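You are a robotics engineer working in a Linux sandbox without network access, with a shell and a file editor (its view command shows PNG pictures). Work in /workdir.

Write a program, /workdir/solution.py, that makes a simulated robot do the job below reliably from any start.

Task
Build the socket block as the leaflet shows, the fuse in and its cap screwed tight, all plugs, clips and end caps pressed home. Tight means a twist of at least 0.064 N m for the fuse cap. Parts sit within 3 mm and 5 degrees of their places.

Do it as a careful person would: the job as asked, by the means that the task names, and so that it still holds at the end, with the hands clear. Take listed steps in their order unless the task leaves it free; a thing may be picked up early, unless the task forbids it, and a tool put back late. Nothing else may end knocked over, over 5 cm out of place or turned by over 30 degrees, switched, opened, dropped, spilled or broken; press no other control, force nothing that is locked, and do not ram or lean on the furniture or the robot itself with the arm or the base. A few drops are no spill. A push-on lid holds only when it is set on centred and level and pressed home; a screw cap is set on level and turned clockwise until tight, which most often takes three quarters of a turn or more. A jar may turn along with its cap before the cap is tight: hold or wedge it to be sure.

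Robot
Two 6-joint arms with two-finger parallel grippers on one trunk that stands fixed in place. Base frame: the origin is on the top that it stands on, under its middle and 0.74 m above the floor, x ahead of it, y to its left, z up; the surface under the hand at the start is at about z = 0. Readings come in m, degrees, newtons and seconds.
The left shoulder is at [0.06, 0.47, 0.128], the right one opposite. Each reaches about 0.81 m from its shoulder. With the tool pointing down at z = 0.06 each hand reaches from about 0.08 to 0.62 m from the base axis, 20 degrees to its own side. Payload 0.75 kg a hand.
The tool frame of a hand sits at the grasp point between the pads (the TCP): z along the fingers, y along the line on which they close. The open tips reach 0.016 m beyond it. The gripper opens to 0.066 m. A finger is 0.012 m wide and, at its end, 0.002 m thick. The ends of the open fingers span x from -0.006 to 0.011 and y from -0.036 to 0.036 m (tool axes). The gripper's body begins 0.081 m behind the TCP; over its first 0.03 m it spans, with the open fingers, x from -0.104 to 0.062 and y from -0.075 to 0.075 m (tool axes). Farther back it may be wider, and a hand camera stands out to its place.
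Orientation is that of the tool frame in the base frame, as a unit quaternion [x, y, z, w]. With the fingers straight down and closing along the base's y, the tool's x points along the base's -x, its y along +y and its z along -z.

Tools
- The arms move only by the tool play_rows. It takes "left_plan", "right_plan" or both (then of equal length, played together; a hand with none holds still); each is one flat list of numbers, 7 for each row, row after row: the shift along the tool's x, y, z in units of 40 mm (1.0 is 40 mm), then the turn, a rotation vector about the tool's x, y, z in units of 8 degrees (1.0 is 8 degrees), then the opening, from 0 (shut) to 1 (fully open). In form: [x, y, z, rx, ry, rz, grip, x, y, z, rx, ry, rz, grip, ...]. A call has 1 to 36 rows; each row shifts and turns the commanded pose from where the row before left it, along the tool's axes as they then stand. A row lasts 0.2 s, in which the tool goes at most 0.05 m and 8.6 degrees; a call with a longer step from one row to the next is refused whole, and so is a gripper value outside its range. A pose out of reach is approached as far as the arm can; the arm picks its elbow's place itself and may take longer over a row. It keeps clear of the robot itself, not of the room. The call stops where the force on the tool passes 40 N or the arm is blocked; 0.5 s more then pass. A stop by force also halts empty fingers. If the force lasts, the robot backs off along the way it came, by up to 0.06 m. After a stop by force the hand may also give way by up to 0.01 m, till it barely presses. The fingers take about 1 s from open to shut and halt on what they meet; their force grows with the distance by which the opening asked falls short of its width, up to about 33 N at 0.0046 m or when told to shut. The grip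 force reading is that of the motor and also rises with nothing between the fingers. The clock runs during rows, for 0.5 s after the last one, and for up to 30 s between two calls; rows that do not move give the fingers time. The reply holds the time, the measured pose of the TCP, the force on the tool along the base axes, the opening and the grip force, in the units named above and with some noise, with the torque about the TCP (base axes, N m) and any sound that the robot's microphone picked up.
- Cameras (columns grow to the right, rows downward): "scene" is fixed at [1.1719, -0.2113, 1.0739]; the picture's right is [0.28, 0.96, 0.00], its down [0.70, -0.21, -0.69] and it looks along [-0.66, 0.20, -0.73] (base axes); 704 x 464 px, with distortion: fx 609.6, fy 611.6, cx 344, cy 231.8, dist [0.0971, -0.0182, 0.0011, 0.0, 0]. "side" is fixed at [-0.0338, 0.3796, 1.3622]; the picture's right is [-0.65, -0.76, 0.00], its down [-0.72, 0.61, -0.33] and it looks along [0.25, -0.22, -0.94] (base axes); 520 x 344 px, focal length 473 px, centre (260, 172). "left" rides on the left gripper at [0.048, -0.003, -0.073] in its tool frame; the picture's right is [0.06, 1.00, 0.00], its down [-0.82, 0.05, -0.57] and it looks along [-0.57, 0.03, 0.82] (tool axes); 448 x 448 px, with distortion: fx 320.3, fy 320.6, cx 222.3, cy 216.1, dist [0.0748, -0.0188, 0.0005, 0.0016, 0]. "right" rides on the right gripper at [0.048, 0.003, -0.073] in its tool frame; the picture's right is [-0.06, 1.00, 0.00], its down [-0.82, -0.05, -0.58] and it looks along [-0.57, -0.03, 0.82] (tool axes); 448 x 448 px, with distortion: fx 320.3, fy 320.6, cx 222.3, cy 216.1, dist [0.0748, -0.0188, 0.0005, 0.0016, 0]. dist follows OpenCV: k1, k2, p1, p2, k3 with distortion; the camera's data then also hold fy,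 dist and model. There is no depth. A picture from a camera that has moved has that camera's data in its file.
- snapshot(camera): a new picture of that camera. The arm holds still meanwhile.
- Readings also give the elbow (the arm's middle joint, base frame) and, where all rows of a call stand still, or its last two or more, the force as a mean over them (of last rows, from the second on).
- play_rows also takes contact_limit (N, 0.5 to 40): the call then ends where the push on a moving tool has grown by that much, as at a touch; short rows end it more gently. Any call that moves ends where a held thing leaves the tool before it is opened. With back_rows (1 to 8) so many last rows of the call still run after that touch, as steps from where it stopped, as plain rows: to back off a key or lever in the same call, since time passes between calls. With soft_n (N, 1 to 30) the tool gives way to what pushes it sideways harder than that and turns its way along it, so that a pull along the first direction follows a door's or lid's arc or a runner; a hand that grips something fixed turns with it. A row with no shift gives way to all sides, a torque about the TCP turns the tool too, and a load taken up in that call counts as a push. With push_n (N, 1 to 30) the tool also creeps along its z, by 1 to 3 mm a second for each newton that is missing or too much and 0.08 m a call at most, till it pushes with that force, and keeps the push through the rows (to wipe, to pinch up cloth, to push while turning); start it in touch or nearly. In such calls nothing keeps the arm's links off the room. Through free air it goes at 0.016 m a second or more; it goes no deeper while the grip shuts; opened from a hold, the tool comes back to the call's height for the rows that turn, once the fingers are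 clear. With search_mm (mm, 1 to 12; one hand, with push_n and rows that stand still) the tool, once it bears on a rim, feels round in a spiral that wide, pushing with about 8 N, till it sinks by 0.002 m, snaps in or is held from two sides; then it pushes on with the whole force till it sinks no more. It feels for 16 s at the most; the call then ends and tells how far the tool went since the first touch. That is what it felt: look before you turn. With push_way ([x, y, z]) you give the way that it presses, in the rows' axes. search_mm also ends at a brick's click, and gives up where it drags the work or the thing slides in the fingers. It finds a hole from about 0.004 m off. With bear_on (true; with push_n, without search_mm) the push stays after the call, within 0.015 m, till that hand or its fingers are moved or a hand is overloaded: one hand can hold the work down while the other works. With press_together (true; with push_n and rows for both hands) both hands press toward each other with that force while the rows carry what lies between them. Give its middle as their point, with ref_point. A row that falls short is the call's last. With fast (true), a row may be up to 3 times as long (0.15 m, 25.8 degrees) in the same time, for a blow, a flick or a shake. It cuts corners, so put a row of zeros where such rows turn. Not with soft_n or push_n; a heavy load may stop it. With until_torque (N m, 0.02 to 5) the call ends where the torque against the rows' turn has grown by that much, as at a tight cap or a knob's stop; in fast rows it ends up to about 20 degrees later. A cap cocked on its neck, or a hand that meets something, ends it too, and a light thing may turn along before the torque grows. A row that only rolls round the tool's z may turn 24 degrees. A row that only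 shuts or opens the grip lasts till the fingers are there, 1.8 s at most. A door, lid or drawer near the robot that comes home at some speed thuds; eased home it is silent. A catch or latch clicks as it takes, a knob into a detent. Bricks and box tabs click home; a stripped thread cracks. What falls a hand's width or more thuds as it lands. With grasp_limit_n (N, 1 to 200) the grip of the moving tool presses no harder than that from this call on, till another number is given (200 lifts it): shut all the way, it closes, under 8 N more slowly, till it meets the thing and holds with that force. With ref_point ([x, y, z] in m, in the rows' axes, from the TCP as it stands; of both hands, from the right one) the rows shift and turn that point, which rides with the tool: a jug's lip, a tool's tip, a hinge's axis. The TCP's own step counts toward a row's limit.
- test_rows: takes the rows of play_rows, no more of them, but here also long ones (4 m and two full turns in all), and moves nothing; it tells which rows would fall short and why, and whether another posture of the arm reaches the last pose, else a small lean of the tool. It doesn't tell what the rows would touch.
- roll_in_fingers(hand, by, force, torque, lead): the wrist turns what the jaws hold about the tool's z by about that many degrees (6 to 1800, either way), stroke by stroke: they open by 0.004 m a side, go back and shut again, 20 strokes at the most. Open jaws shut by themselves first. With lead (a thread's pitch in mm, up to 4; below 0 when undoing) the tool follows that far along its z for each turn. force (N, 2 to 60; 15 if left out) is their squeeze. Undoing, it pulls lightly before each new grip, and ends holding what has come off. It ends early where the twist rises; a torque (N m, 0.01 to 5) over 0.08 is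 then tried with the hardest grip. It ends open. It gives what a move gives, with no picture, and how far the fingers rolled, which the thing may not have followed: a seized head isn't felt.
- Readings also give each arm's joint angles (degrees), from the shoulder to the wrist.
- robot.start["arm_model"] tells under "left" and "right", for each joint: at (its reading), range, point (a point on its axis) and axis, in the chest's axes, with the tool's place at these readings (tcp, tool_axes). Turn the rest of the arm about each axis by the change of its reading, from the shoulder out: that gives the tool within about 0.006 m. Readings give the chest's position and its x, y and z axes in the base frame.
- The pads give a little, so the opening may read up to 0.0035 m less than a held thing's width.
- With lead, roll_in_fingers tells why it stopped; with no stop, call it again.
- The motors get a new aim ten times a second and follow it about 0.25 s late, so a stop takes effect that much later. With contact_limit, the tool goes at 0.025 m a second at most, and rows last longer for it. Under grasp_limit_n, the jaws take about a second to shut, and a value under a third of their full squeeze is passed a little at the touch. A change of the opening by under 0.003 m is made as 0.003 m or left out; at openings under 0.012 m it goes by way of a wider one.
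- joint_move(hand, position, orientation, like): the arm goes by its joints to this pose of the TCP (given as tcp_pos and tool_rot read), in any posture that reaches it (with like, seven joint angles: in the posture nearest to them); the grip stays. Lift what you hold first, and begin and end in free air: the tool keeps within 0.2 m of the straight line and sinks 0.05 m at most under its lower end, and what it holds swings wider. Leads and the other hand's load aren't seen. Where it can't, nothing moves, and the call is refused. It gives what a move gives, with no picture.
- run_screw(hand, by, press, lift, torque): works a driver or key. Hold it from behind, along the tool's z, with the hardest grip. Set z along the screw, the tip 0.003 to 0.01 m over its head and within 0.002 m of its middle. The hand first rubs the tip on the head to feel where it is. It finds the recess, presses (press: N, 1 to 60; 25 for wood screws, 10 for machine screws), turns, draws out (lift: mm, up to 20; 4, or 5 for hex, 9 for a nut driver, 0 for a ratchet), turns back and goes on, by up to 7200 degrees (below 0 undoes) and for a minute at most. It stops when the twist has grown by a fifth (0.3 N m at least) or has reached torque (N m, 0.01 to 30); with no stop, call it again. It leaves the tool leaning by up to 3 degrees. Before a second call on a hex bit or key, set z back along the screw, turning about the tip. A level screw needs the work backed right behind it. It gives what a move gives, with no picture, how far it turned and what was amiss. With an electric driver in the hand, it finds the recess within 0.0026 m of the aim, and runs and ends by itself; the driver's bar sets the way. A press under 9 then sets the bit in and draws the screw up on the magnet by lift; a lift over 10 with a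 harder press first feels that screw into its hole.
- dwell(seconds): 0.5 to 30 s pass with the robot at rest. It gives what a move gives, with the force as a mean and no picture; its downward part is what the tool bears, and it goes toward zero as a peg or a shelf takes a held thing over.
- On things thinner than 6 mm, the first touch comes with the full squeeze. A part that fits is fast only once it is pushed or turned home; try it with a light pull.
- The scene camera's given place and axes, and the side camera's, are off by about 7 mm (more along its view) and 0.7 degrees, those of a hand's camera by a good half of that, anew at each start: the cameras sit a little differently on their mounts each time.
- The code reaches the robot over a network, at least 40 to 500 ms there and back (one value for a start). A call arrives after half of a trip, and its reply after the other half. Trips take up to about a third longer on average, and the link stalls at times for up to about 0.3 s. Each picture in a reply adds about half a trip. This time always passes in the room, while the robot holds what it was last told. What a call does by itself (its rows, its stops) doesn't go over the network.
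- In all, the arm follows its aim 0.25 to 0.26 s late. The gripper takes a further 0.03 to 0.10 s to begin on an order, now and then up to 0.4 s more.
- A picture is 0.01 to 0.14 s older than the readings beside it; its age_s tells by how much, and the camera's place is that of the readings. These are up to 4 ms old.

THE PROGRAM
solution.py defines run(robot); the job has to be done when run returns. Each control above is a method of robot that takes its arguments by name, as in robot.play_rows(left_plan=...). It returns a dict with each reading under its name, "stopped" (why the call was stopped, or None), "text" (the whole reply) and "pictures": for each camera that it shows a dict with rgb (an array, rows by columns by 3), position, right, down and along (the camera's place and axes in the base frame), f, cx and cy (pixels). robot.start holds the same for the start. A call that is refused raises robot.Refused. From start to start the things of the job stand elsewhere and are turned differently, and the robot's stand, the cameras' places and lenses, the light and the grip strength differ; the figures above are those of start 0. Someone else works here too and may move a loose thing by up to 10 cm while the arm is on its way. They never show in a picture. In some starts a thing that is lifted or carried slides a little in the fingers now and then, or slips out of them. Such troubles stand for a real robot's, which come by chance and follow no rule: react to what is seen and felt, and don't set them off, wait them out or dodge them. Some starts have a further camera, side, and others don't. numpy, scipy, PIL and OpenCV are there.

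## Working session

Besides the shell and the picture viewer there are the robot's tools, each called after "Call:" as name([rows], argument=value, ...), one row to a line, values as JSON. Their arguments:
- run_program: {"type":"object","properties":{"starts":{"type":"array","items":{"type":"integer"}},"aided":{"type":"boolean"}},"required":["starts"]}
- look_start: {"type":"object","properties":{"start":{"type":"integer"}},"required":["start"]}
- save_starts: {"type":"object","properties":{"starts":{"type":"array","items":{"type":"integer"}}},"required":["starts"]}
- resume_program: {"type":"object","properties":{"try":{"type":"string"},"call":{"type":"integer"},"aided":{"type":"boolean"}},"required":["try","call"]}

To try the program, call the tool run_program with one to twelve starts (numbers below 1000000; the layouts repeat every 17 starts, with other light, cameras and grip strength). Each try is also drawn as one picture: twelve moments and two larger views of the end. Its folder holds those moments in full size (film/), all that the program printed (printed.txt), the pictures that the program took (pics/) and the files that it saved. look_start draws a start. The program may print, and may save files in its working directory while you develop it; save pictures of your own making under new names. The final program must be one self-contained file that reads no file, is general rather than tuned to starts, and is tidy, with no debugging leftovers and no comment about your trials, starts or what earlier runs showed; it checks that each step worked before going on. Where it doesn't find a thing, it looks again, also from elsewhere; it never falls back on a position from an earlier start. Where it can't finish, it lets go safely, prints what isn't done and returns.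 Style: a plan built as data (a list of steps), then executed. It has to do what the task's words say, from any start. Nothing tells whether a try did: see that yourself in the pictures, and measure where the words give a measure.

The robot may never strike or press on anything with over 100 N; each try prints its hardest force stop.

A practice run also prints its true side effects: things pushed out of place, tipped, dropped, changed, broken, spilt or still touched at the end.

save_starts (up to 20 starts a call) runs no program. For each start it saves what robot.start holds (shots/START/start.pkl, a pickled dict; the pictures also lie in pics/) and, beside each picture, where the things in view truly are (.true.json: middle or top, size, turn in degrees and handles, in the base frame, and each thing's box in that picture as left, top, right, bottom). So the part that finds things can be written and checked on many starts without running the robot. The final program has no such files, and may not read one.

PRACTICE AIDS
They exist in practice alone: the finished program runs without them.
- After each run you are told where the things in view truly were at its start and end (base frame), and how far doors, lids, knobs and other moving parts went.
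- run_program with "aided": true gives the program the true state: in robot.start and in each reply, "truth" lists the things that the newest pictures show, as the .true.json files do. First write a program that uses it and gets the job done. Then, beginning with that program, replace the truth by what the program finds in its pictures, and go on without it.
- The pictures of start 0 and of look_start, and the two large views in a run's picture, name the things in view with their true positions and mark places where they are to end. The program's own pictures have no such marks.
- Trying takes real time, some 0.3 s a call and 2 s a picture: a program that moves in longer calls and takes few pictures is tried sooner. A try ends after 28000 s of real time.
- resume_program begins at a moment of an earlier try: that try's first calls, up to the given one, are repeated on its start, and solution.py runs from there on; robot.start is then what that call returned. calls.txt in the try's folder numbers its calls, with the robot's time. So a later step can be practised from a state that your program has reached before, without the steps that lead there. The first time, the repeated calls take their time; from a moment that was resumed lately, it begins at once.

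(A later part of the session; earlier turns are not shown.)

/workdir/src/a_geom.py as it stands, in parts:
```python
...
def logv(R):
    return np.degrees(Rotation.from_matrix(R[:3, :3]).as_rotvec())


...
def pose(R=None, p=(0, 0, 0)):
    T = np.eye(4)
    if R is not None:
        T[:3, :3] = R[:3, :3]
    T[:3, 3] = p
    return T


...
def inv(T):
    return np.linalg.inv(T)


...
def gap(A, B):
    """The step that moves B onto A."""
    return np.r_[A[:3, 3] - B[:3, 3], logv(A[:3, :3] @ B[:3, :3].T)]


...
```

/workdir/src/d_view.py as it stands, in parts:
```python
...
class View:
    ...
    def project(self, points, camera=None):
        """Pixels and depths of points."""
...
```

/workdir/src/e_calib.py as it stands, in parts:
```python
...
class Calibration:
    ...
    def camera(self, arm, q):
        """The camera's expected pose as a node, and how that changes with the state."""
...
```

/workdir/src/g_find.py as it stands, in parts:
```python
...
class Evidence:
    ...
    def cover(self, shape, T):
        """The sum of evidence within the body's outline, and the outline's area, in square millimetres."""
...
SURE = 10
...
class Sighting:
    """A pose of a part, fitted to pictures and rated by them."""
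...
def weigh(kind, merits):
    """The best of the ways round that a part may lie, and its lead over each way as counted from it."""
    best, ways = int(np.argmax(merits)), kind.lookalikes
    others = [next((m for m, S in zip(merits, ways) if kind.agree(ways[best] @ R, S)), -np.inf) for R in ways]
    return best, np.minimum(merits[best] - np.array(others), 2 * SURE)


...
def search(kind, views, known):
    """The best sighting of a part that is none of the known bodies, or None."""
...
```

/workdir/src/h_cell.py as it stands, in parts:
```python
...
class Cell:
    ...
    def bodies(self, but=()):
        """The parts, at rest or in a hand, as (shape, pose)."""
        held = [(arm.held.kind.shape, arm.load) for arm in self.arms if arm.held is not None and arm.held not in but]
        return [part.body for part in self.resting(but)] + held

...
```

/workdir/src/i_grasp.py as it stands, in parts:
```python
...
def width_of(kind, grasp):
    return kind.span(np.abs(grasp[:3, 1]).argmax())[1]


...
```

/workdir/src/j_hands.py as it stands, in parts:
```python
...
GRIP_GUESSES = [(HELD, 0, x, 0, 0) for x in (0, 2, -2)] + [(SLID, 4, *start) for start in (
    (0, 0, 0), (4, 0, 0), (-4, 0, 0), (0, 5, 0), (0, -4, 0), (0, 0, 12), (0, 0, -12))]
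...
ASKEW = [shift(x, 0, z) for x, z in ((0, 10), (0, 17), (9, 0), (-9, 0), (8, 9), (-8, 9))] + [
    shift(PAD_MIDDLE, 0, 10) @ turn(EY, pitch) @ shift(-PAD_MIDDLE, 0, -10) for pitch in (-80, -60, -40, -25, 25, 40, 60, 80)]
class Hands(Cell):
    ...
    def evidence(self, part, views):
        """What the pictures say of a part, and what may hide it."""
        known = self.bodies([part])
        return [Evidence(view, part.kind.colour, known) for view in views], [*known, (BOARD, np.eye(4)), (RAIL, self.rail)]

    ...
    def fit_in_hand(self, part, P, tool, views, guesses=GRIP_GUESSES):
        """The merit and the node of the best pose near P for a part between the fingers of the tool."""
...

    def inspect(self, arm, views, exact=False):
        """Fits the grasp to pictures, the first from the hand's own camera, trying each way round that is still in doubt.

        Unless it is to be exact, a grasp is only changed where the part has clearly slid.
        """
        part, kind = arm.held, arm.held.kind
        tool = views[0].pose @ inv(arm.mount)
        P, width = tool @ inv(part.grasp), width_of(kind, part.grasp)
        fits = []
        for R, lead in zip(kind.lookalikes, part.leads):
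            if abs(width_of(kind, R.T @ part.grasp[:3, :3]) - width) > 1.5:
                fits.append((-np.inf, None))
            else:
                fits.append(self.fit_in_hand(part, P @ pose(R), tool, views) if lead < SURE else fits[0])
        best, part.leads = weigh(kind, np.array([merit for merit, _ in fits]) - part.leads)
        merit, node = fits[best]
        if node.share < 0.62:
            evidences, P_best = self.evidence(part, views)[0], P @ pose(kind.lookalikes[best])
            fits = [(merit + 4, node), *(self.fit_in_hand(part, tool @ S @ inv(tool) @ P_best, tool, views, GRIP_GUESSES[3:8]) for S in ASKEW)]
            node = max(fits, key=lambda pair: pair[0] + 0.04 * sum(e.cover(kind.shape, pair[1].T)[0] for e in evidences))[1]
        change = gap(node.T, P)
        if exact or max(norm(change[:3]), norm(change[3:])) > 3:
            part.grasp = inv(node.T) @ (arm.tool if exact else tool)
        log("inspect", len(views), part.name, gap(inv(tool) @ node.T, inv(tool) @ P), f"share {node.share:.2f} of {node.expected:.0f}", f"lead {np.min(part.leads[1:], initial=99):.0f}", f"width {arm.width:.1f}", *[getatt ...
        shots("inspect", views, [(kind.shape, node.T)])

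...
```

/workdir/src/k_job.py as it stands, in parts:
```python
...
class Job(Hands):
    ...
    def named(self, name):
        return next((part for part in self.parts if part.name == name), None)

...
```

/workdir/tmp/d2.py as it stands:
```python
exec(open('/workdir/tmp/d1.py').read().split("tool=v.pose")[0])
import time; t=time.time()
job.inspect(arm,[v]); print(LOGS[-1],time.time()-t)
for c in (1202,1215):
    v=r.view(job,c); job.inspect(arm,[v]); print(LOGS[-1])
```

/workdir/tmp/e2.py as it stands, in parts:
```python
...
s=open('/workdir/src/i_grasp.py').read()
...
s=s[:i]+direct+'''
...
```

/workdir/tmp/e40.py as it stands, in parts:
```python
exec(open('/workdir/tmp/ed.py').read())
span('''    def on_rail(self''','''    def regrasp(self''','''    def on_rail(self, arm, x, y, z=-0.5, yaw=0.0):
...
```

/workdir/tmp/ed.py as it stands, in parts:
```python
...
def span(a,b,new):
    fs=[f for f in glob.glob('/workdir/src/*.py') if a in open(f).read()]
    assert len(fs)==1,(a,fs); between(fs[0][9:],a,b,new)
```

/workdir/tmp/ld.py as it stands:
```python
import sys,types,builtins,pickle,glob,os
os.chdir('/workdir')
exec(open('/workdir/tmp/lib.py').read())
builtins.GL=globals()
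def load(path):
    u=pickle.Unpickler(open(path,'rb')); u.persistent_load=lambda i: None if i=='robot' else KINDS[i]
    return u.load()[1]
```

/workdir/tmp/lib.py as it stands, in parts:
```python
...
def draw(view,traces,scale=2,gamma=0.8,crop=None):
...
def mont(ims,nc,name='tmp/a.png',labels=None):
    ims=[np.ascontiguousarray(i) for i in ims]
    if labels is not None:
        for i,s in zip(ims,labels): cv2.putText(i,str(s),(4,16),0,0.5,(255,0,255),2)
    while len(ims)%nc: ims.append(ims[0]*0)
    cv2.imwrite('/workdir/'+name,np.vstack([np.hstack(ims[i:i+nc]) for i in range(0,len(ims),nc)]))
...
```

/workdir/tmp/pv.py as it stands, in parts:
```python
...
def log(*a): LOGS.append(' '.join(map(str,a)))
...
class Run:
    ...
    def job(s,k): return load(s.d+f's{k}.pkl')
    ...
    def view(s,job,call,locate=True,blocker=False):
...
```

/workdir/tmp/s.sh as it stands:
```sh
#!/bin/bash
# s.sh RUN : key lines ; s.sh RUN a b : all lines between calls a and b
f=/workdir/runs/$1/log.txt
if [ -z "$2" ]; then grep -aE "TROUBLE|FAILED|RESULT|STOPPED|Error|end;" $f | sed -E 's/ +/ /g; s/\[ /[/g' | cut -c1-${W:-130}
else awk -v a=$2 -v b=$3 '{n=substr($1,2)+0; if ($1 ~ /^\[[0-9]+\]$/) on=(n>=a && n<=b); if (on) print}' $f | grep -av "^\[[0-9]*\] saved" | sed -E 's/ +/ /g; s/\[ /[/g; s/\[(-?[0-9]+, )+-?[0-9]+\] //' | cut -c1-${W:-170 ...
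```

```bash
cd /workdir && export OMP_NUM_THREADS=1 && cat > tmp/e1.py <<'EOF'
exec(open('/workdir/tmp/ed.py').read())
span('''    def inspect(self, arm, views, exact=False):''','''        change = gap(node.T, P)
        if exact''','''    def fit_ways(self, part, P, tool, views):
        """The fit near P for the way round that the part is thought to lie, the best of any way still in doubt, and its leads."""
        kind, fits = part.kind, []
        for R, lead in zip(kind.lookalikes, part.leads):
            if abs(width_of(kind, R.T @ part.grasp[:3, :3]) - width_of(kind, part.grasp)) > 1.5:
                fits.append((-np.inf, None))
            else:
                fits.append(self.fit_in_hand(part, P @ pose(R), tool, views) if lead < SURE else fits[0])
        best, leads = weigh(kind, np.array([merit for merit, _ in fits]) - part.leads)
        return fits[0], fits[best][1], leads

    def inspect(self, arm, views, exact=False):
        """Fits the grasp to pictures, the first from the hand's own camera.

        Unless it is to be exact, a grasp is only changed where the part has clearly slid.
        """
        part, kind = arm.held, arm.held.kind
        tool = views[0].pose @ inv(arm.mount)
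        P = tool @ inv(part.grasp)
        (merit, plain), node, leads = self.fit_ways(part, P, tool, views)
        if node.share < 0.62:
            evidences = self.evidence(part, views)[0]
            fits = [(merit + 4, plain), *(self.fit_in_hand(part, tool @ S @ inv(tool) @ P, tool, views, GRIP_GUESSES[3:8]) for S in ASKEW)]
            likeliest = max(fits, key=lambda pair: pair[0] + 0.04 * sum(e.cover(kind.shape, pair[1].T)[0] for e in evidences))[1]
            if likeliest is not plain:
                _, node, leads = self.fit_ways(part, likeliest.T, tool, views)
        part.leads = leads
''')
EOF
cat tmp/ed.py; cp -r src old/src7; python3 tmp/e1.py; grep -n "def inspect" -A26 src/j_hands.py
```

```text
def sub(p,*pairs):
    p='/workdir/'+p; s=open(p).read()
    for a,b in pairs:
        assert s.count(a)==1,(p,a,s.count(a)); s=s.replace(a,b)
    open(p,'w').write(s)
def between(p,a,b,new):
    p='/workdir/'+p; s=open(p).read(); assert s.count(a)==1,(p,a,s.count(a)); i=s.index(a); j=s.index(b,i+1) if b else len(s)
    open(p,'w').write(s[:i]+new+s[j:])
import glob
def rep(a,b):
    fs=[f for f in glob.glob('/workdir/src/*.py') if a in open(f).read()]
    assert len(fs)==1,(a,fs); sub(fs[0][9:],(a,b))
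def span(a,b,new):
    fs=[f for f in glob.glob('/workdir/src/*.py') if a in open(f).read()]
    assert len(fs)==1,(a,fs); between(fs[0][9:],a,b,new)
115:    def inspect(self, arm, views, exact=False):
116-        """Fits the grasp to pictures, the first from the hand's own camera.
117-
118-        Unless it is to be exact, a grasp is only changed where the part has clearly slid.
119-        """
120-        part, kind = arm.held, arm.held.kind
121-        tool = views[0].pose @ inv(arm.mount)
122-        P = tool @ inv(part.grasp)
123-        (merit, plain), node, leads = self.fit_ways(part, P, tool, views)
124-        if node.share < 0.62:
125-            evidences = self.evidence(part, views)[0]
126-            fits = [(merit + 4, plain), *(self.fit_in_hand(part, tool @ S @ inv(tool) @ P, tool, views, GRIP_GUESSES[3:8]) for S in ASKEW)]
127-            likeliest = max(fits, key=lambda pair: pair[0] + 0.04 * sum(e.cover(kind.shape, pair[1].T)[0] for e in evidences))[1]
128-            if likeliest is not plain:
129-                _, node, leads = self.fit_ways(part, likeliest.T, tool, views)
130-        part.leads = leads
131-        change = gap(node.T, P)
132-        if exact or max(norm(change[:3]), norm(change[3:])) > 3:
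133-            part.grasp = inv(node.T) @ (arm.tool if exact else tool)
134-        log("inspect", len(views), part.name, gap(inv(tool) @ node.T, inv(tool) @ P), f"share {node.share:.2f} of {node.expected:.0f}", f"lead {np.min(part.leads[1:], initial=99):.0f}", f"width {arm.width:.1f}", *[getattr(v, "node", "") for v in views])
135-        shots("inspect", views, [(kind.shape, node.T)])
136-
137-    def check_grasp(self, arm):
138-        """Raises if the hand's camera shows that the part has slid in the fingers."""
139-        part, grasp, view = arm.held, arm.held.grasp, arm.snap()
140-        view.pose = arm.tool @ arm.mount
141-        self.inspect(arm, [self.develop(view)])
```

```bash
cd /workdir && export OMP_NUM_THREADS=1 && python3 tmp/d2.py | tail -3; grep -ah "\] inspect" runs/027_*/log.txt | sed 's/  */ /g' | awk '{for(i=1;i<=NF;i++) if($i=="share" && $(i+1)<0.62) print}' | cut -c1-110 | head -60
```

```text
inspect 1 outlet tester [-1.1   0.02 15.44 -0.27  0.59  0.  ] share 0.91 of 92 lead 9 width 34.9 <cam 0.72/106 ok> 2.0147385597229004
inspect 1 outlet tester [ 0.17  0.06 -0.12 -0.15 -0.54  0.07] share 0.85 of 92 lead 11 width 34.9 <cam 0.00/0 UNTRUSTED>
inspect 1 outlet tester [ 3.    0.03 -0.74 -0.01 11.5   0.07] share 0.93 of 91 lead 11 width 34.9 <cam 0.00/0 UNTRUSTED>
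[868] inspect 1 fuse cap [ 0.35 0.15 -2.39 0.01 -179.89 0.01] share 0.60 of 87 lead 8 width 19.4 <cam 0.75/183
[1202] inspect 1 outlet tester [-0.87 0.32 3.21 0.11 -2.14 -0.13] share 0.61 of 71 lead 20 width 34.9 <cam 0.0
[1143] inspect 1 fuse [ 0.76 -0.23 0. 0.04 0.62 -0. ] share 0.60 of 13 lead 99 width 4.7 <cam 0.92/178 ok 2.7>
[894] inspect 2 clip [-1.26 -0.09 -2.81 0.01 7.62 0.02] share 0.61 of 83 lead 16 width 17.0 <cam 0.97/143 ok 0
[902] inspect 2 clip [-0.08 -0.06 0.03 0.03 0.18 -0.02] share 0.59 of 81 lead 16 width 17.0 <cam 0.98/119 ok 0
[229] inspect 1 white outlet [-1.16 -0.07 0.75 -0.08 1.22 -0.11] share 0.60 of 228 lead 20 width 48.8 <cam 0.9
[232] inspect 1 white outlet [-0.4 0.05 5.62 -0.05 -0.46 -0.05] share 0.61 of 228 lead 20 width 48.8 <cam 0.68
[821] inspect 1 data module [-0.38 -0.01 0.68 -0.33 -0.06 0.44] share 0.58 of 237 lead 20 width 41.3 <cam 0.86
[823] inspect 1 data module [-0.78 0.02 1.12 -0.63 1.05 0.33] share 0.60 of 236 lead 20 width 41.3 <cam 0.83/1
[902] inspect 1 data module [ 0.3 0.07 0.98 -1.04 1.28 0.28] share 0.60 of 237 lead 20 width 41.3 <cam 0.90/18
[904] inspect 1 data module [ 0.22 -0.16 0.25 -0.26 2.27 0.38] share 0.60 of 237 lead 20 width 41.3 <cam 0.84/
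[990] inspect 1 data module [-0.14 -0.09 1.63 0.01 1.18 0.04] share 0.61 of 236 lead 20 width 41.0 <cam 0.87/1
[221] inspect 1 white outlet [ 0.6 0.03 -0.17 0.02 0.63 -0.19] share 0.60 of 219 lead 20 width 49.0 <cam 0.72/
[1047] inspect 2 clip [-0.02 0.37 -2.24 -0.09 6.38 0.13] share 0.60 of 73 lead 15 width 16.2 <cam 0.98/16 UNTR
[1308] inspect 1 phone charger [ 0.57 0.26 -1.65 -173.53 0.15 47.79] share 0.55 of 134 lead 2 width 31.0 <cam 
```

```bash
cd /workdir && W=150 tmp/s.sh 027_start35 1290 1365; echo; W=150 tmp/s.sh 027_start33 285 318; echo; W=150 tmp/s.sh 027_start31 1455 1475
```

```text
[1294] confirm phone charger [-0.5 0.07 0.1 0.81 -89.29 0.53] <fill 0.42 edges 0.75/162 q 1.92 lead 3>
[1296] confirm phone charger [-0.48 -0.07 0.02 -0.09 -89.37 1.63] <fill 0.43 edges 0.75/212 q 1.92 lead 0>
[1298] confirm phone charger [-0.49 -0.07 -0.08 -0.07 -89.41 1.48] <fill 0.48 edges 0.73/285 q 1.94 lead 1>
[1298] plan phone charger 6.9 [('pick', 'right', 14), ('pass', 'right', 46), ('fit', 'left', 0)]
[1301] before grasp phone charger [0.02 -0.14 0.26 0.07 -0.3 0.09] <fill 0.38 edges 0.62/104 q 1.61 lead 0> <cam 0.73/323 ok 1.8>
[1305] at grasp phone charger [-0.02 0.6 -0.44 0.18 0.12 -0.07] sweep 7.0 width 43.2
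[1306] closed 31.0 of 29.6 [0.22 -0.6 -0.49 -0.06 -0.16 0.23]
[1308] inspect 1 phone charger [0.57 0.26 -1.65 -173.53 0.15 47.79] share 0.55 of 134 lead 2 width 31.0 <cam 0.78/286 ok 1.0>
[1308] plan phone charger 6.3 [('pass', 'right', 52), ('fit', 'left', 0)]
[1311] inspect 1 phone charger [0.33 0.14 0.02 -173. 0.97 49.56] share 0.64 of 120 lead 0 width 31.0 <cam 0.92/175 ok 1.1>
[1313] hand over phone charger [-0.59 0.04 0.14 0.05 0.25 0.14] share 0.68 of 48 <cam 0.86/208 ok 1.0> [0.68, 0.48, 0.51, 0.57, 0.67]
[1315] at grasp phone charger [-0.38 -0.3 -0.79 0.21 0.02 0.06] sweep 4.5 width 41.0
[1316] closed 29.2 of 31.8 [-1.23 0.42 -1.29 0.09 0.17 0.12]
[1320] inspect 1 phone charger [1.6 0.23 0.66 0.01 10.97 -0.15] share 0.81 of 64 lead 0 width 29.2 <cam 0.81/263 ok 0.7>
[1320] plan phone charger 11.0 [('pass', 'left', 75), ('pass', 'right', 46), ('fit', 'left', 0)]
[1323] inspect 1 phone charger [0.03 -0.06 -0.12 0.06 -0.01 -0.09] share 0.74 of 64 lead 0 width 29.2 <cam 0.92/186 ok 1.1>
[1325] hand over phone charger [-1.64 -2.23 -0.1 -0. -0.17 -0.21] share 0.49 of 90 <cam 0.00/0 UNTRUSTED 0.0> [0.44, 0.49, 0.4, 0.44, 0.43]
[1329] at grasp phone charger [0.45 0.64 0.21 0.23 0.02 0.24] sweep 4.5 width 39.1
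[1330] closed 34.2 of 29.6 [0.4 0.82 -0.32 0.27 0.07 0.05]
[1332] TROUBLE Trouble('the right hand did not get the phone charger') 
[1332] plan phone charger 11.0 [('pass', 'left', 75), ('pass', 'right', 46), ('fit', 'left', 0)]
[1336] inspect 1 phone charger [0.07 0.06 -0.18 0.08 -0.14 -0.1 ] share 0.75 of 66 lead 1 width 29.2 <cam 0.93/187 ok 0.5>
[1338] hand over phone charger [1.77 1.41 -0.22 0.1 -0.01 0.08] share 0.48 of 74 <cam 0.87/297 ok 1.9> [0.45, 0.48, 0.4, 0.33, 0.44]
[1343] BLOCKED right [-9.98 4.32 -1.79 -0.48 -0.01 1.21] [2.0, -17.0, 4.1]
[1344] at grasp phone charger [-10.06 3.92 -2.21 -0.43 0.06 1.24] sweep 4.5 width 38.5
[1345] TROUBLE Trouble('the right hand did not get the phone charger') 
[1345] plan phone charger 11.0 [('pass', 'left', 81), ('pass', 'right', 42), ('fit', 'left', 0)]
[1348] inspect 1 phone charger [0.1 -0.02 -0.07 34.15 -0.2 176.7 ] share 0.76 of 63 lead 1 width 29.2 <cam 0.77/174 ok 0.5>
[1348] TROUBLE Trouble('the right arm does not reach') 
[1350] inspect 1 phone charger [-0.04 -0.1 0.35 -0.04 -0.14 0.06] share 0.79 of 63 lead 2 width 29.2 <cam 0.89/90 ok 0.4>
[1357] lowered phone charger [0.19 0.48 -1.98 0.16 0.08 0.08]

[285] slide to -16.9 0 1.0 [0.69 0.61 0.22 -0.1 0.12 0.1 ] [-6.9, -19.6, -0.2]
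[294] measure white outlet [0.28 0.44 -2. 0.46 -0.06 -0.12] edges 0.90/210 at [0.23 -15.78 37.71] -90.1 rail [-0.93 0.52 -0.05]
[294] RESULT white outlet False [0.15 -90.78 -0.29 0.19 0.06 -0.07]
[294] direct 1.2137288 left
[296] before grasp white outlet [0.46 -0.54 0.03 -0.04 0.1 0.07] <fill -0.61 edges 0.78/158 q 0.96 lead 0> <cam 0.84/602 ok 2.0>
[296] TROUBLE Trouble('the white outlet is no longer where it was') 
[301] measure white outlet [0. -0.14 0.08 -0.03 -0.03 0.07] edges 0.89/220 at [0.29 -15.74 37.79] -90.0 rail [-0.99 0.35 -0.04]
[301] RESULT white outlet False [0.22 -90.74 -0.21 0.17 0.03 -0. ]
[301] direct 1.2128253 left
[303] before grasp white outlet [0.5 -0.55 -0.23 -0.13 0.06 -0.07] <fill -0.66 edges 0.80/147 q 0.95 lead 0> <cam 0.84/600 ok 2.1>
[303] TROUBLE Trouble('the white outlet is no longer where it was') 
[308] measure white outlet [0.05 -0.06 -0.01 -0.02 0.02 -0.06] edges 0.89/220 at [0.3 -15.72 37.78] -90.1 rail [-0.95 0.26 -0.04]
[308] RESULT white outlet False [0.23 -90.72 -0.22 0.15 0.05 -0.06]
[308] direct 1.21262 left
[311] before grasp white outlet [0.45 -0.54 -0.22 -0.05 0.13 -0.01] <fill -0.60 edges 0.79/149 q 0.99 lead 0> <cam 0.85/602 ok 1.9>
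[311] TROUBLE Trouble('the white outlet is no longer where it was') 
[316] measure white outlet [-0.01 -0.01 0.06 -0.02 -0.05 0.02] edges 0.88/221 at [0.39 -15.69 37.84] -90.1 rail [-1.05 0.22 -0.04]
[316] RESULT white outlet False [0.32 -90.69 -0.16 0.13 -0.01 -0.04]
[316] direct 1.2117972 left
[318] before grasp white outlet [0.42 -0.47 -0.14 -0.12 0.08 -0.03] <fill -0.58 edges 0.81/155 q 1.04 lead 0> <cam 0.84/603 ok 1.8>

[1456] before grasp plug timer [0.06 0.84 0.1 -0.2 0.27 -0.01] <fill 0.43 edges 0.76/118 q 1.95 lead 0> <cam 0.71/389 ok 0.7>
[1462] at grasp plug timer [0.84 0.33 -0.52 0.14 -0.12 -0.28] sweep 7.0 width 56.0
[1463] closed 41.3 of 42.2 [0.26 -0.69 -1.43 -0.1 -0.04 -0.28]
[1465] inspect 1 plug timer [0.57 -0.01 -1.06 -0.1 0. 0.25] share 0.77 of 131 lead 20 width 41.3 <cam 0.69/346 ok 0.6>
[1465] plan plug timer 5.7 [('pass', 'right', 36), ('fit', 'left', 0)]
[1468] inspect 1 plug timer [0.75 -0.06 -1.24 0.17 0.19 0.22] share 0.81 of 131 lead 20 width 41.3 <cam 0.91/89 ok 0.9>
[1468] TROUBLE Trouble('the left arm does not reach') 
[1468] plan plug timer 5.7 [('pass', 'right', 36), ('fit', 'left', 0)]
[1470] inspect 1 plug timer [0.75 -0.09 -1.24 0.22 0.23 0.22] share 0.80 of 131 lead 20 width 41.3 <cam 0.93/76 ok 0.9>
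[1473] hand over plug timer [-1.28 0.46 1.82 -0.21 0.9 -1.02] share 0.90 of 126 <cam 0.81/245 ok 1.0> [0.9, 0.72, 0.9, 0.53, 0.48]
```

```bash
cd /workdir && ls runs/027_start35/v1[23][0-9][0-9]*.jpg | tail -32 | tr '\n' ' '; grep -n "def make_phone\|phone" -A3 src/c_models.py | head -40; sed -n 85,135p src/c_models.py
```

```text
runs/027_start35/v1270_3_measure.jpg runs/027_start35/v1270_4_measure.jpg runs/027_start35/v1275_5_confirm.jpg runs/027_start35/v1275_6_confirm.jpg runs/027_start35/v1277_7_before.jpg runs/027_start35/v1283_8_inspect.jpg runs/027_start35/v1286_9_inspect.jpg runs/027_start35/v1298_0_confirm.jpg runs/027_start35/v1298_1_confirm.jpg runs/027_start35/v1298_2_confirm.jpg runs/027_start35/v1298_3_confirm.jpg runs/027_start35/v1301_4_before.jpg runs/027_start35/v1308_5_inspect.jpg runs/027_start35/v1311_6_inspect.jpg runs/027_start35/v1313_7_pass.jpg runs/027_start35/v1320_8_inspect.jpg runs/027_start35/v1323_9_inspect.jpg runs/027_start35/v1325_0_pass.jpg runs/027_start35/v1336_1_inspect.jpg runs/027_start35/v1338_2_pass.jpg runs/027_start35/v1348_3_inspect.jpg runs/027_start35/v1350_4_inspect.jpg runs/027_start35/v1370_5_confirm.jpg runs/027_start35/v1370_6_confirm.jpg runs/027_start35/v1375_7_measure.jpg runs/027_start35/v1375_8_measure.jpg runs/027_start35/v1379_0_confirm.jpg runs/027_start35/v1379_9_confirm.jpg runs/027_start35/v1382_1_before.jpg runs/027_start35/v1389_2_inspect.jpg runs/027_start35/v1392_3_inspect.jpg runs/027_start35/v1395_4_pass.jpg 196:    "phone charger": plug("black", (15.9, 14.8, 18.8), 2.9),
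197-    "white stick": tongued("white", (12.7, 5.2, 22.7), 1, (7, 1.8, 9)),
198-    "purple stick": tongued("purple", (8.8, 4.4, 20), 2, (6, 2.2, 9)),
199-    "pink stick": tongued("pink", (11.6, 4.6, 16.8), 1, (6, 2.2, 9)),
            solids.append(Solid([(*p, z) for p in rim for z in (0, top)]))
    return solids


CUBE_TURNS = [R for R in (np.eye(3)[list(order)] * signs for order in itertools.permutations(range(3))
                          for signs in itertools.product((1, -1), repeat=3)) if np.linalg.det(R) > 0]
HALF_TURN = rot(EZ, 180)


class Kind:
    """A sort of part. Its frame lies in the middle of its body, with z up as it stands in the finished block.

    half: half sizes of the body. same: turns that change nothing. tip: the length of what goes into its seat.
    mark: bright and dark points on its top or bottom. jaws: the axes along which it can be pinched.
    """

    def __init__(self, colour, half, shape, same=(), tip=0.0, is_round=False, stands=False, mark=None, jaws=(0, 1)):
        self.colour, self.half, self.shape, self.tip, self.is_round = colour, np.array(half, float), shape.done(), tip, is_round
        self.same, self.stands, self.mark, self.jaws = [np.eye(3), *same], stands, mark, (0,) if is_round else jaws
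        self.skin = np.concatenate([solid.skin(5) for solid in self.shape.solids])
        self.hull = (Shape().rod(0, 0, -half[2], half[2], half[0]) if is_round else Shape().box(-self.half, self.half, 1.5)).done()
        self.lookalikes = []
        for R in CUBE_TURNS:
            if np.abs(np.abs(R) @ self.half - self.half).max() < 5 and not any(self.agree(R, S) for S in self.lookalikes):
                self.lookalikes.append(R)

    def span(self, axis):
        """The middle and the width of what the fingers hold when they close along an axis."""
        tip = self.tip * (axis == 2)
        return -EZ * tip / 2, 2 * self.half[axis] + tip

    def agree(self, A, B, tolerance=40):
        """Whether two orientations are the same to this part."""
        if self.is_round:
            return any(angle_between(A[:3, :3] @ S[:, 2], B[:3, 2]) < tolerance for S in self.same)
        return any(norm(logv(A[:3, :3] @ S @ B[:3, :3].T)) < tolerance for S in self.same)


def lopsided(points):
    """The mark of a part that is brighter at these points than opposite them."""
    return np.array([points, points @ HALF_TURN])


def module(colour, dress):
    shape = Shape().box((-24.7, -20.8, -10), (24.7, 20.8, 20), foot=0).box((-24.5, -24.8, -20), (24.5, 24.8, -10), foot=0.5)
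    label = np.array([(x, y, 20) for x in range(-14, 15, 2) for y in (-17.5, -16)], float)
    return Kind(colour, (24.7, 20.8, 20), dress(shape), stands=True, mark=lopsided(label * (1, -1, 1) if colour == "white" else label))


def outlet_top(shape):
    return shape.rect(-7.9, -0.4, -7.6, -5, 20).rect(-7.9, -0.4, 5, 7.6, 20).circle(7.85, 0, 20, 2.9)
```

```bash
cd /workdir && cat tmp/m.py; cd runs/027_start35 && python3 ../../tmp/m.py 4 400 v1298_[0-3]_confirm.jpg v1301_4_before.jpg v1308_5_inspect.jpg v1311_6_inspect.jpg v1313_7_pass.jpg v1320_8_inspect.jpg v1325_0_pass.jpg v1338_2_pass.jpg v1348_3_inspect.jpg; sed -n 135,204p ../../src/c_models.py
```

```text
import sys,cv2,glob,numpy as np
fs=[f for a in sys.argv[3:] for f in sorted(glob.glob(a))]; nc=int(sys.argv[1]); sz=int(sys.argv[2])
ims=[cv2.resize(cv2.imread(f),(sz,sz),interpolation=cv2.INTER_AREA) for f in fs]
for i,f in zip(ims,fs): cv2.putText(i,f.split('/')[-1][:-4],(4,14),0,0.45,(255,0,255),1)
while len(ims)%nc: ims.append(ims[0]*0)
cv2.imwrite('/workdir/tmp/a.png',np.vstack([np.hstack(ims[i:i+nc]) for i in range(0,len(ims),nc)]))
    return shape.rect(-7.9, -0.4, -7.6, -5, 20).rect(-7.9, -0.4, 5, 7.6, 20).circle(7.85, 0, 20, 2.9)


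def switch_top(shape):
    return shape.box((-20.8, -10.9, 20), (-8.1, 10.9, 23.6)).rod(10.2, 0, 20, 25.2, 6.6).circle(10.2, 0, 25.2, 3.35)


def charger_top(shape):
    return shape.rect(-14.8, -9.2, -6.8, 6.8, 20).rect(9.2, 14.8, -6.8, 6.8, 20)


def data_top(shape):
    return shape.rect(-16.3, -7.7, -6.5, 6.5, 20).rect(9.6, 14.2, -8, 8, 20)


def body(half, radius, spacing=2.0):
    return Shape(spacing).box(np.negative(half), half, radius)


def plug(colour, half, radius, dial=0.0, mark=None):
    shape, foot = body(half, radius), -half[2]
    for x in (-6.35, 6.35):
        shape.box((x - 0.75, 0.8, foot - 15.8), (x + 0.75, 6.9, foot), weight=0.5)
    shape.rod(0, -7.6, foot - 19.5, foot, 2.2, 0.7, (1, 0))
    if dial:
        shape.rod(0, 0, half[2], half[2] + 3.7, dial)
    return Kind(colour, half, shape, tip=19.5, mark=mark)


def tongued(colour, half, radius, tongue):
    """A body with a box under it that goes into a slot."""
    x, y, length = tongue
    shape = body(half, radius).box((-x, -y, -half[2] - length), (x, y, -half[2]))
    return Kind(colour, half, shape, [HALF_TURN], length, jaws=(0, 1, 2))


def clip():
    shape = body((9, 11, 9.7), 0, 1.5).rod(0, 0, -17.2, -9.7, 2.9, 1, (1, 0))
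    for x in (-9, 9):
        hole = [(x, -7.4, -6.1), (x, 7.4, -6.1), (x, 7.4, 6.1), (x, -7.4, 6.1)]
        for a, b in zip(hole, hole[1:] + hole[:1]):
            shape.edge(a, b, np.sign(x) * EX)
    return Kind("orange", (9, 11, 9.7), shape, [HALF_TURN], 7.5, jaws=(0, 1, 2))


def fuse_cap():
    shape = Shape(1.5).rod(0, 0, -9.2, 9.2, 10.45).circle(0, 0, -9.2, 7.4, -EZ)
    mouth = np.array([[rot(EZ, a) @ (radius, 0, -9.2) for a in range(0, 360, 45)] for radius in (9, 3)])
    return Kind("black", (10.45, 10.45, 9.2), shape, tip=10.0, is_round=True, mark=mouth)


KINDS = {
    "switch module": module("black", switch_top),
    "white outlet": module("white", outlet_top),
    "grey outlet": module("grey", outlet_top),
    "red outlet": module("red", outlet_top),
    "charger module": module("blue", charger_top),
    "data module": module("green", data_top),
    "end cap": tongued("black", (9, 28.8, 15.9), 2.6, (3.5, 14.9, 6.9)),
    "outlet tester": plug("yellow", (17.9, 16.1, 21), 3.4, mark=lopsided(np.array([(10, -1.5, 21), (10, 1.5, 21)]))),
    "plug timer": plug("cream", (21.1, 19.8, 17.1), 4.7, 13.7),
    "phone charger": plug("black", (15.9, 14.8, 18.8), 2.9),
    "white stick": tongued("white", (12.7, 5.2, 22.7), 1, (7, 1.8, 9)),
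    "purple stick": tongued("purple", (8.8, 4.4, 20), 2, (6, 2.2, 9)),
    "pink stick": tongued("pink", (11.6, 4.6, 16.8), 1, (6, 2.2, 9)),
    "teal stick": tongued("teal", (10.5, 7.5, 18.6), 1, (5.9, 3.9, 11.3)),
    "clip": clip(),
    "fuse cap": fuse_cap(),
    "fuse": Kind("metal", (3, 3, 16), Shape(1.5).rod(0, 0, -16, 16, 3).band(-9.8, 3).band(9.8, 3), [rot(EX, 180)], 21.2, is_round=True),
}
```

View /workdir/tmp/a.png

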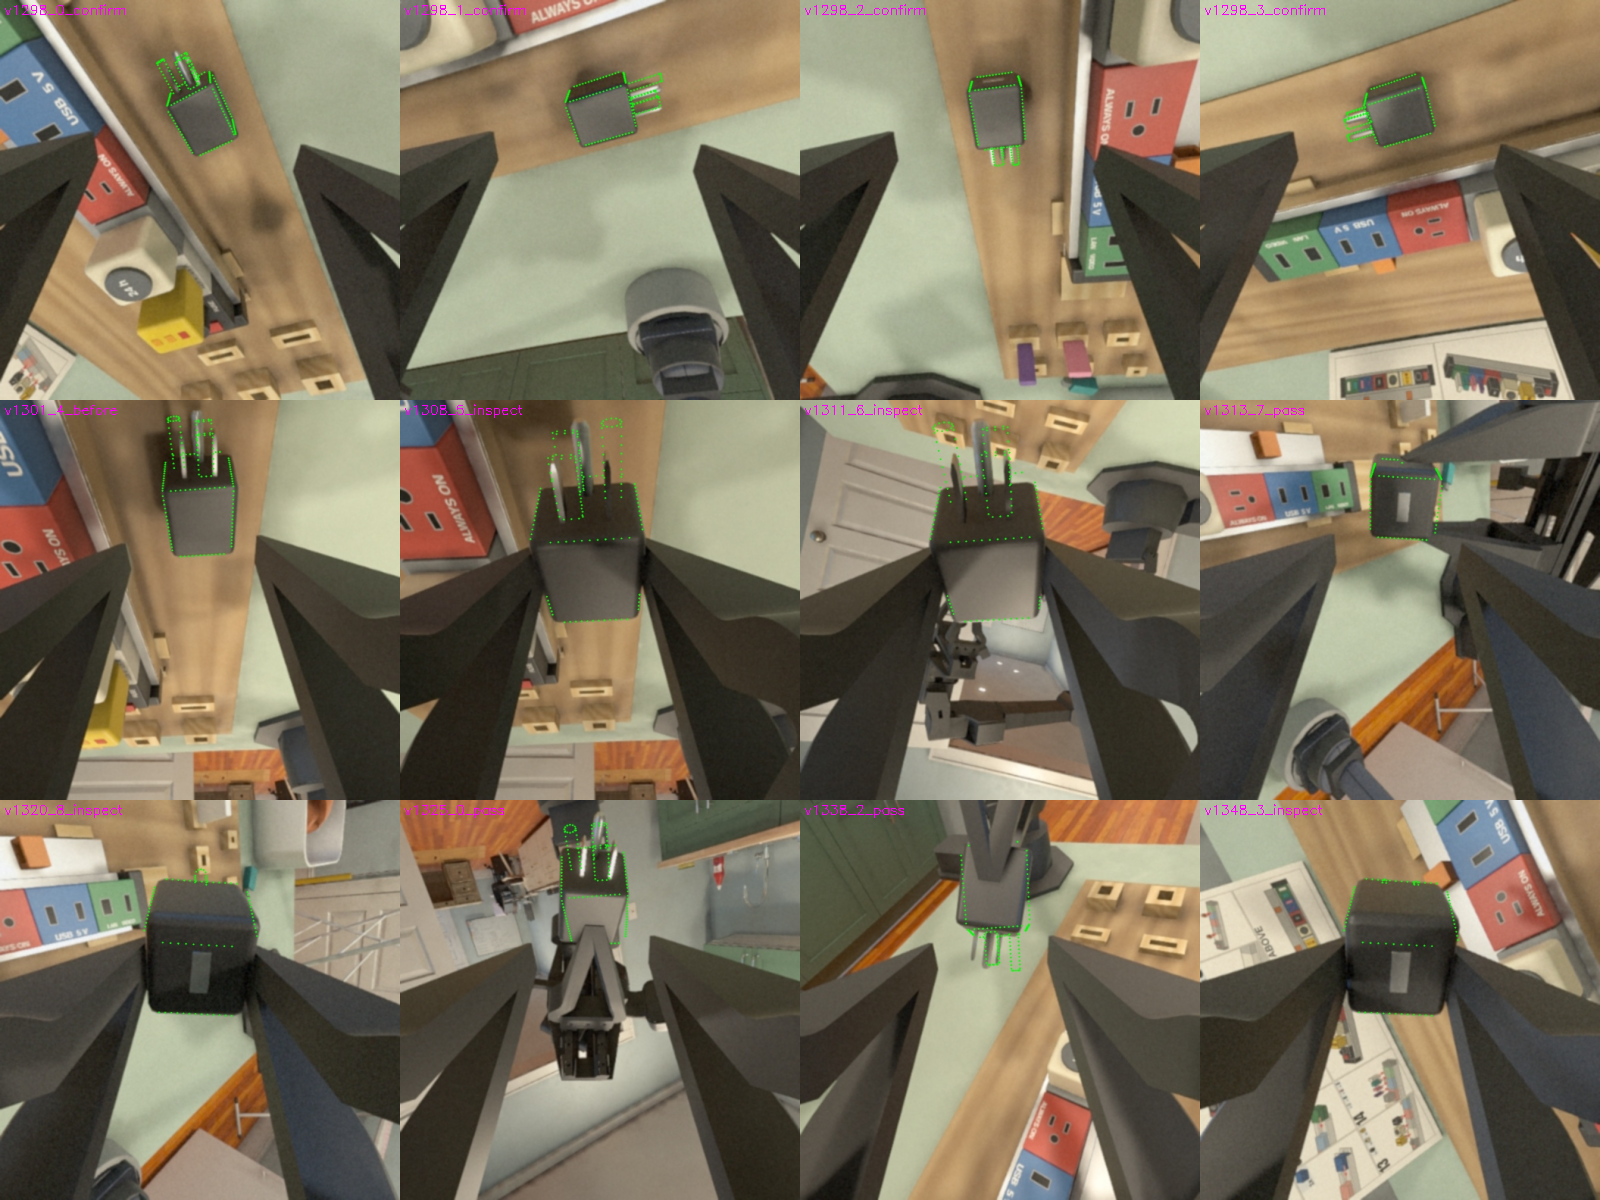

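```bash
cd /workdir && export OMP_NUM_THREADS=1 && cat > tmp/wd.py <<'EOF'
import glob,re,collections,numpy as np
D=collections.defaultdict(list)
for f in sorted(glob.glob('/workdir/runs/02[5-8]_*/log.txt')):
    name=None
    for l in open(f,errors='ignore'):
        m=re.search(r'at grasp (.*?) \[',l)
        if m: name=m.group(1)
        m=re.search(r'closed ([\d.]+) of ([\d.]+)',l)
        if m: D[name,float(m.group(2))].append(float(m.group(1))-float(m.group(2)))
for k in sorted(D):
    v=np.array(D[k]); print(k,len(v),np.round(np.percentile(v,[0,10,50,90,100]),1))
EOF
python3 tmp/wd.py; cat > tmp/d3.py <<'EOF'
exec(open('/workdir/tmp/pv.py').read())
r=Run('027_start35'); job=r.job(13)
part=job.named('phone charger')
cs=[c for c in r.pics if 1288<c<=1298]; print(cs)
vs=[r.view(job,c) for c in cs]
part.T=None; f=search(part.kind,vs,job.bodies()); print(f); part.T=f.T
ev,bl=job.evidence(part,vs)
ss=[Sighting(part.kind,f.T@pose(R),ev,bl,(4,3)) for R in part.kind.lookalikes]
o=np.argsort([-s.merit for s in ss])[:6]
for k in o: print(k,np.round(logv(part.kind.lookalikes[k])),round(ss[k].merit,1),ss[k],np.round(ss[k].T[:3,3],1),np.round(ss[k].T[2,:3],2))
ims=[]
for k in o[:4]:
    for v,t in zip(vs,ss[k].traces): ims.append(draw(v,[t],4,crop=(v.project(f.T[:3,3])[0],55)))
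mont(ims,4)
EOF
python3 tmp/d3.py
```

```text
('charger module', 41.6) 16 [-0.6 -0.6 -0.6 -0.3 -0.3]
('charger module', 49.4) 2 [-0.4 -0.4 -0.4 -0.4 -0.4]
('clip', 18.0) 25 [-2.2 -1.7 -1.  -0.7  2.9]
('clip', 22.0) 30 [-1.  -1.  -0.8 -0.7 -0.6]
('clip', 26.9) 3 [-1.1 -1.1 -1.1 -0.8 -0.7]
('data module', 41.6) 21 [-0.6 -0.6 -0.6 -0.3 -0.3]
('data module', 49.4) 11 [-0.6 -0.6 -0.4 -0.4 -0.4]
('end cap', 18.0) 17 [-1.3 -1.2 -1.1 -0.9 -0.7]
('end cap', 38.7) 12 [-1.  -0.9 -0.9 -0.5 -0.5]
('end cap', 57.6) 35 [-0.8 -0.8 -0.7 -0.6 -0.4]
('fuse', 6.0) 36 [-6.  -1.7 -1.  -0.8  8.8]
('fuse cap', 20.9) 22 [-1.5 -1.5 -1.2 -1.1 -1. ]
('grey outlet', 41.6) 28 [-0.6 -0.6 -0.6 -0.3 -0.3]
('outlet tester', 32.2) 10 [-1.4 -1.2 -1.2 -1.2 -1.1]
('outlet tester', 35.8) 17 [-0.9 -0.9 -0.9 -0.8 -0.8]
('phone charger', 29.6) 11 [-0.8 -0.7 -0.6  1.4  4.6]
('phone charger', 31.8) 19 [-2.6 -0.8 -0.8 -0.7 -0.7]
('pink stick', 23.2) 9 [-0.4 -0.4 -0.2 -0.1  0. ]
('plug timer', 39.6) 6 [-0.5 -0.5 -0.4 -0.4 -0.4]
('plug timer', 42.2) 22 [-1.2 -1.2 -1.2 -1.  -0.9]
('purple stick', 8.8) 4 [-1.  -1.  -0.9 -0.8 -0.8]
('purple stick', 17.6) 5 [-0.8 -0.8 -0.7 -0.7 -0.7]
('red outlet', 41.6) 24 [-0.6 -0.6 -0.6 -0.3 -0.3]
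('red outlet', 49.4) 5 [-0.6 -0.6 -0.4 -0.3 -0.3]
('switch module', 41.6) 31 [-0.6 -0.4 -0.2  0.   0. ]
('switch module', 49.4) 2 [-0.2 -0.2 -0.1 -0.   0. ]
('teal stick', 15.0) 10 [-0.2 -0.2 -0.1  0.   0.1]
('teal stick', 21.0) 10 [-0.3 -0.2  0.   0.   0. ]
('teal stick', 48.5) 8 [1.2 1.3 1.5 1.5 1.5]
('white outlet', 41.6) 39 [-0.6 -0.6 -0.6 -0.3 -0.3]
('white outlet', 49.4) 6 [-0.6 -0.6 -0.5 -0.4 -0.4]
('white stick', 25.4) 9 [-0.7 -0.6 -0.6 -0.4 -0.4]
[1292, 1294, 1296, 1298]
<fill 0.57 edges 0.82/288 q 2.21 lead 20>
0 [0. 0. 0.] 293.5 <fill 0.56 edges 0.83/288 q 2.22 lead 0> [-75.6 -23.5  25.4] [0. 1. 0.]
3 [  0.   0. 180.] 259.0 <fill 0.52 edges 0.75/290 q 2.02 lead 0> [-75.7 -23.6  25.5] [-0.   -1.   -0.01]
9 [ 0.  0. 90.] 253.8 <fill 0.53 edges 0.72/289 q 1.97 lead 0> [-75.1 -23.7  25. ] [ 1.   -0.   -0.02]
10 [ -0.  -0. -90.] 242.9 <fill 0.53 edges 0.72/260 q 1.97 lead 0> [-75.3 -23.6  25.7] [-1.   -0.04 -0.01]
2 [  0. 180.   0.] 219.8 <fill 0.49 edges 0.65/289 q 1.79 lead 0> [-75.6 -23.6  25.3] [-0.  1. -0.]
1 [180.   0.   0.] 219.5 <fill 0.48 edges 0.65/291 q 1.78 lead 0> [-75.6 -23.5  25.4] [ 0. -1. -0.]
```

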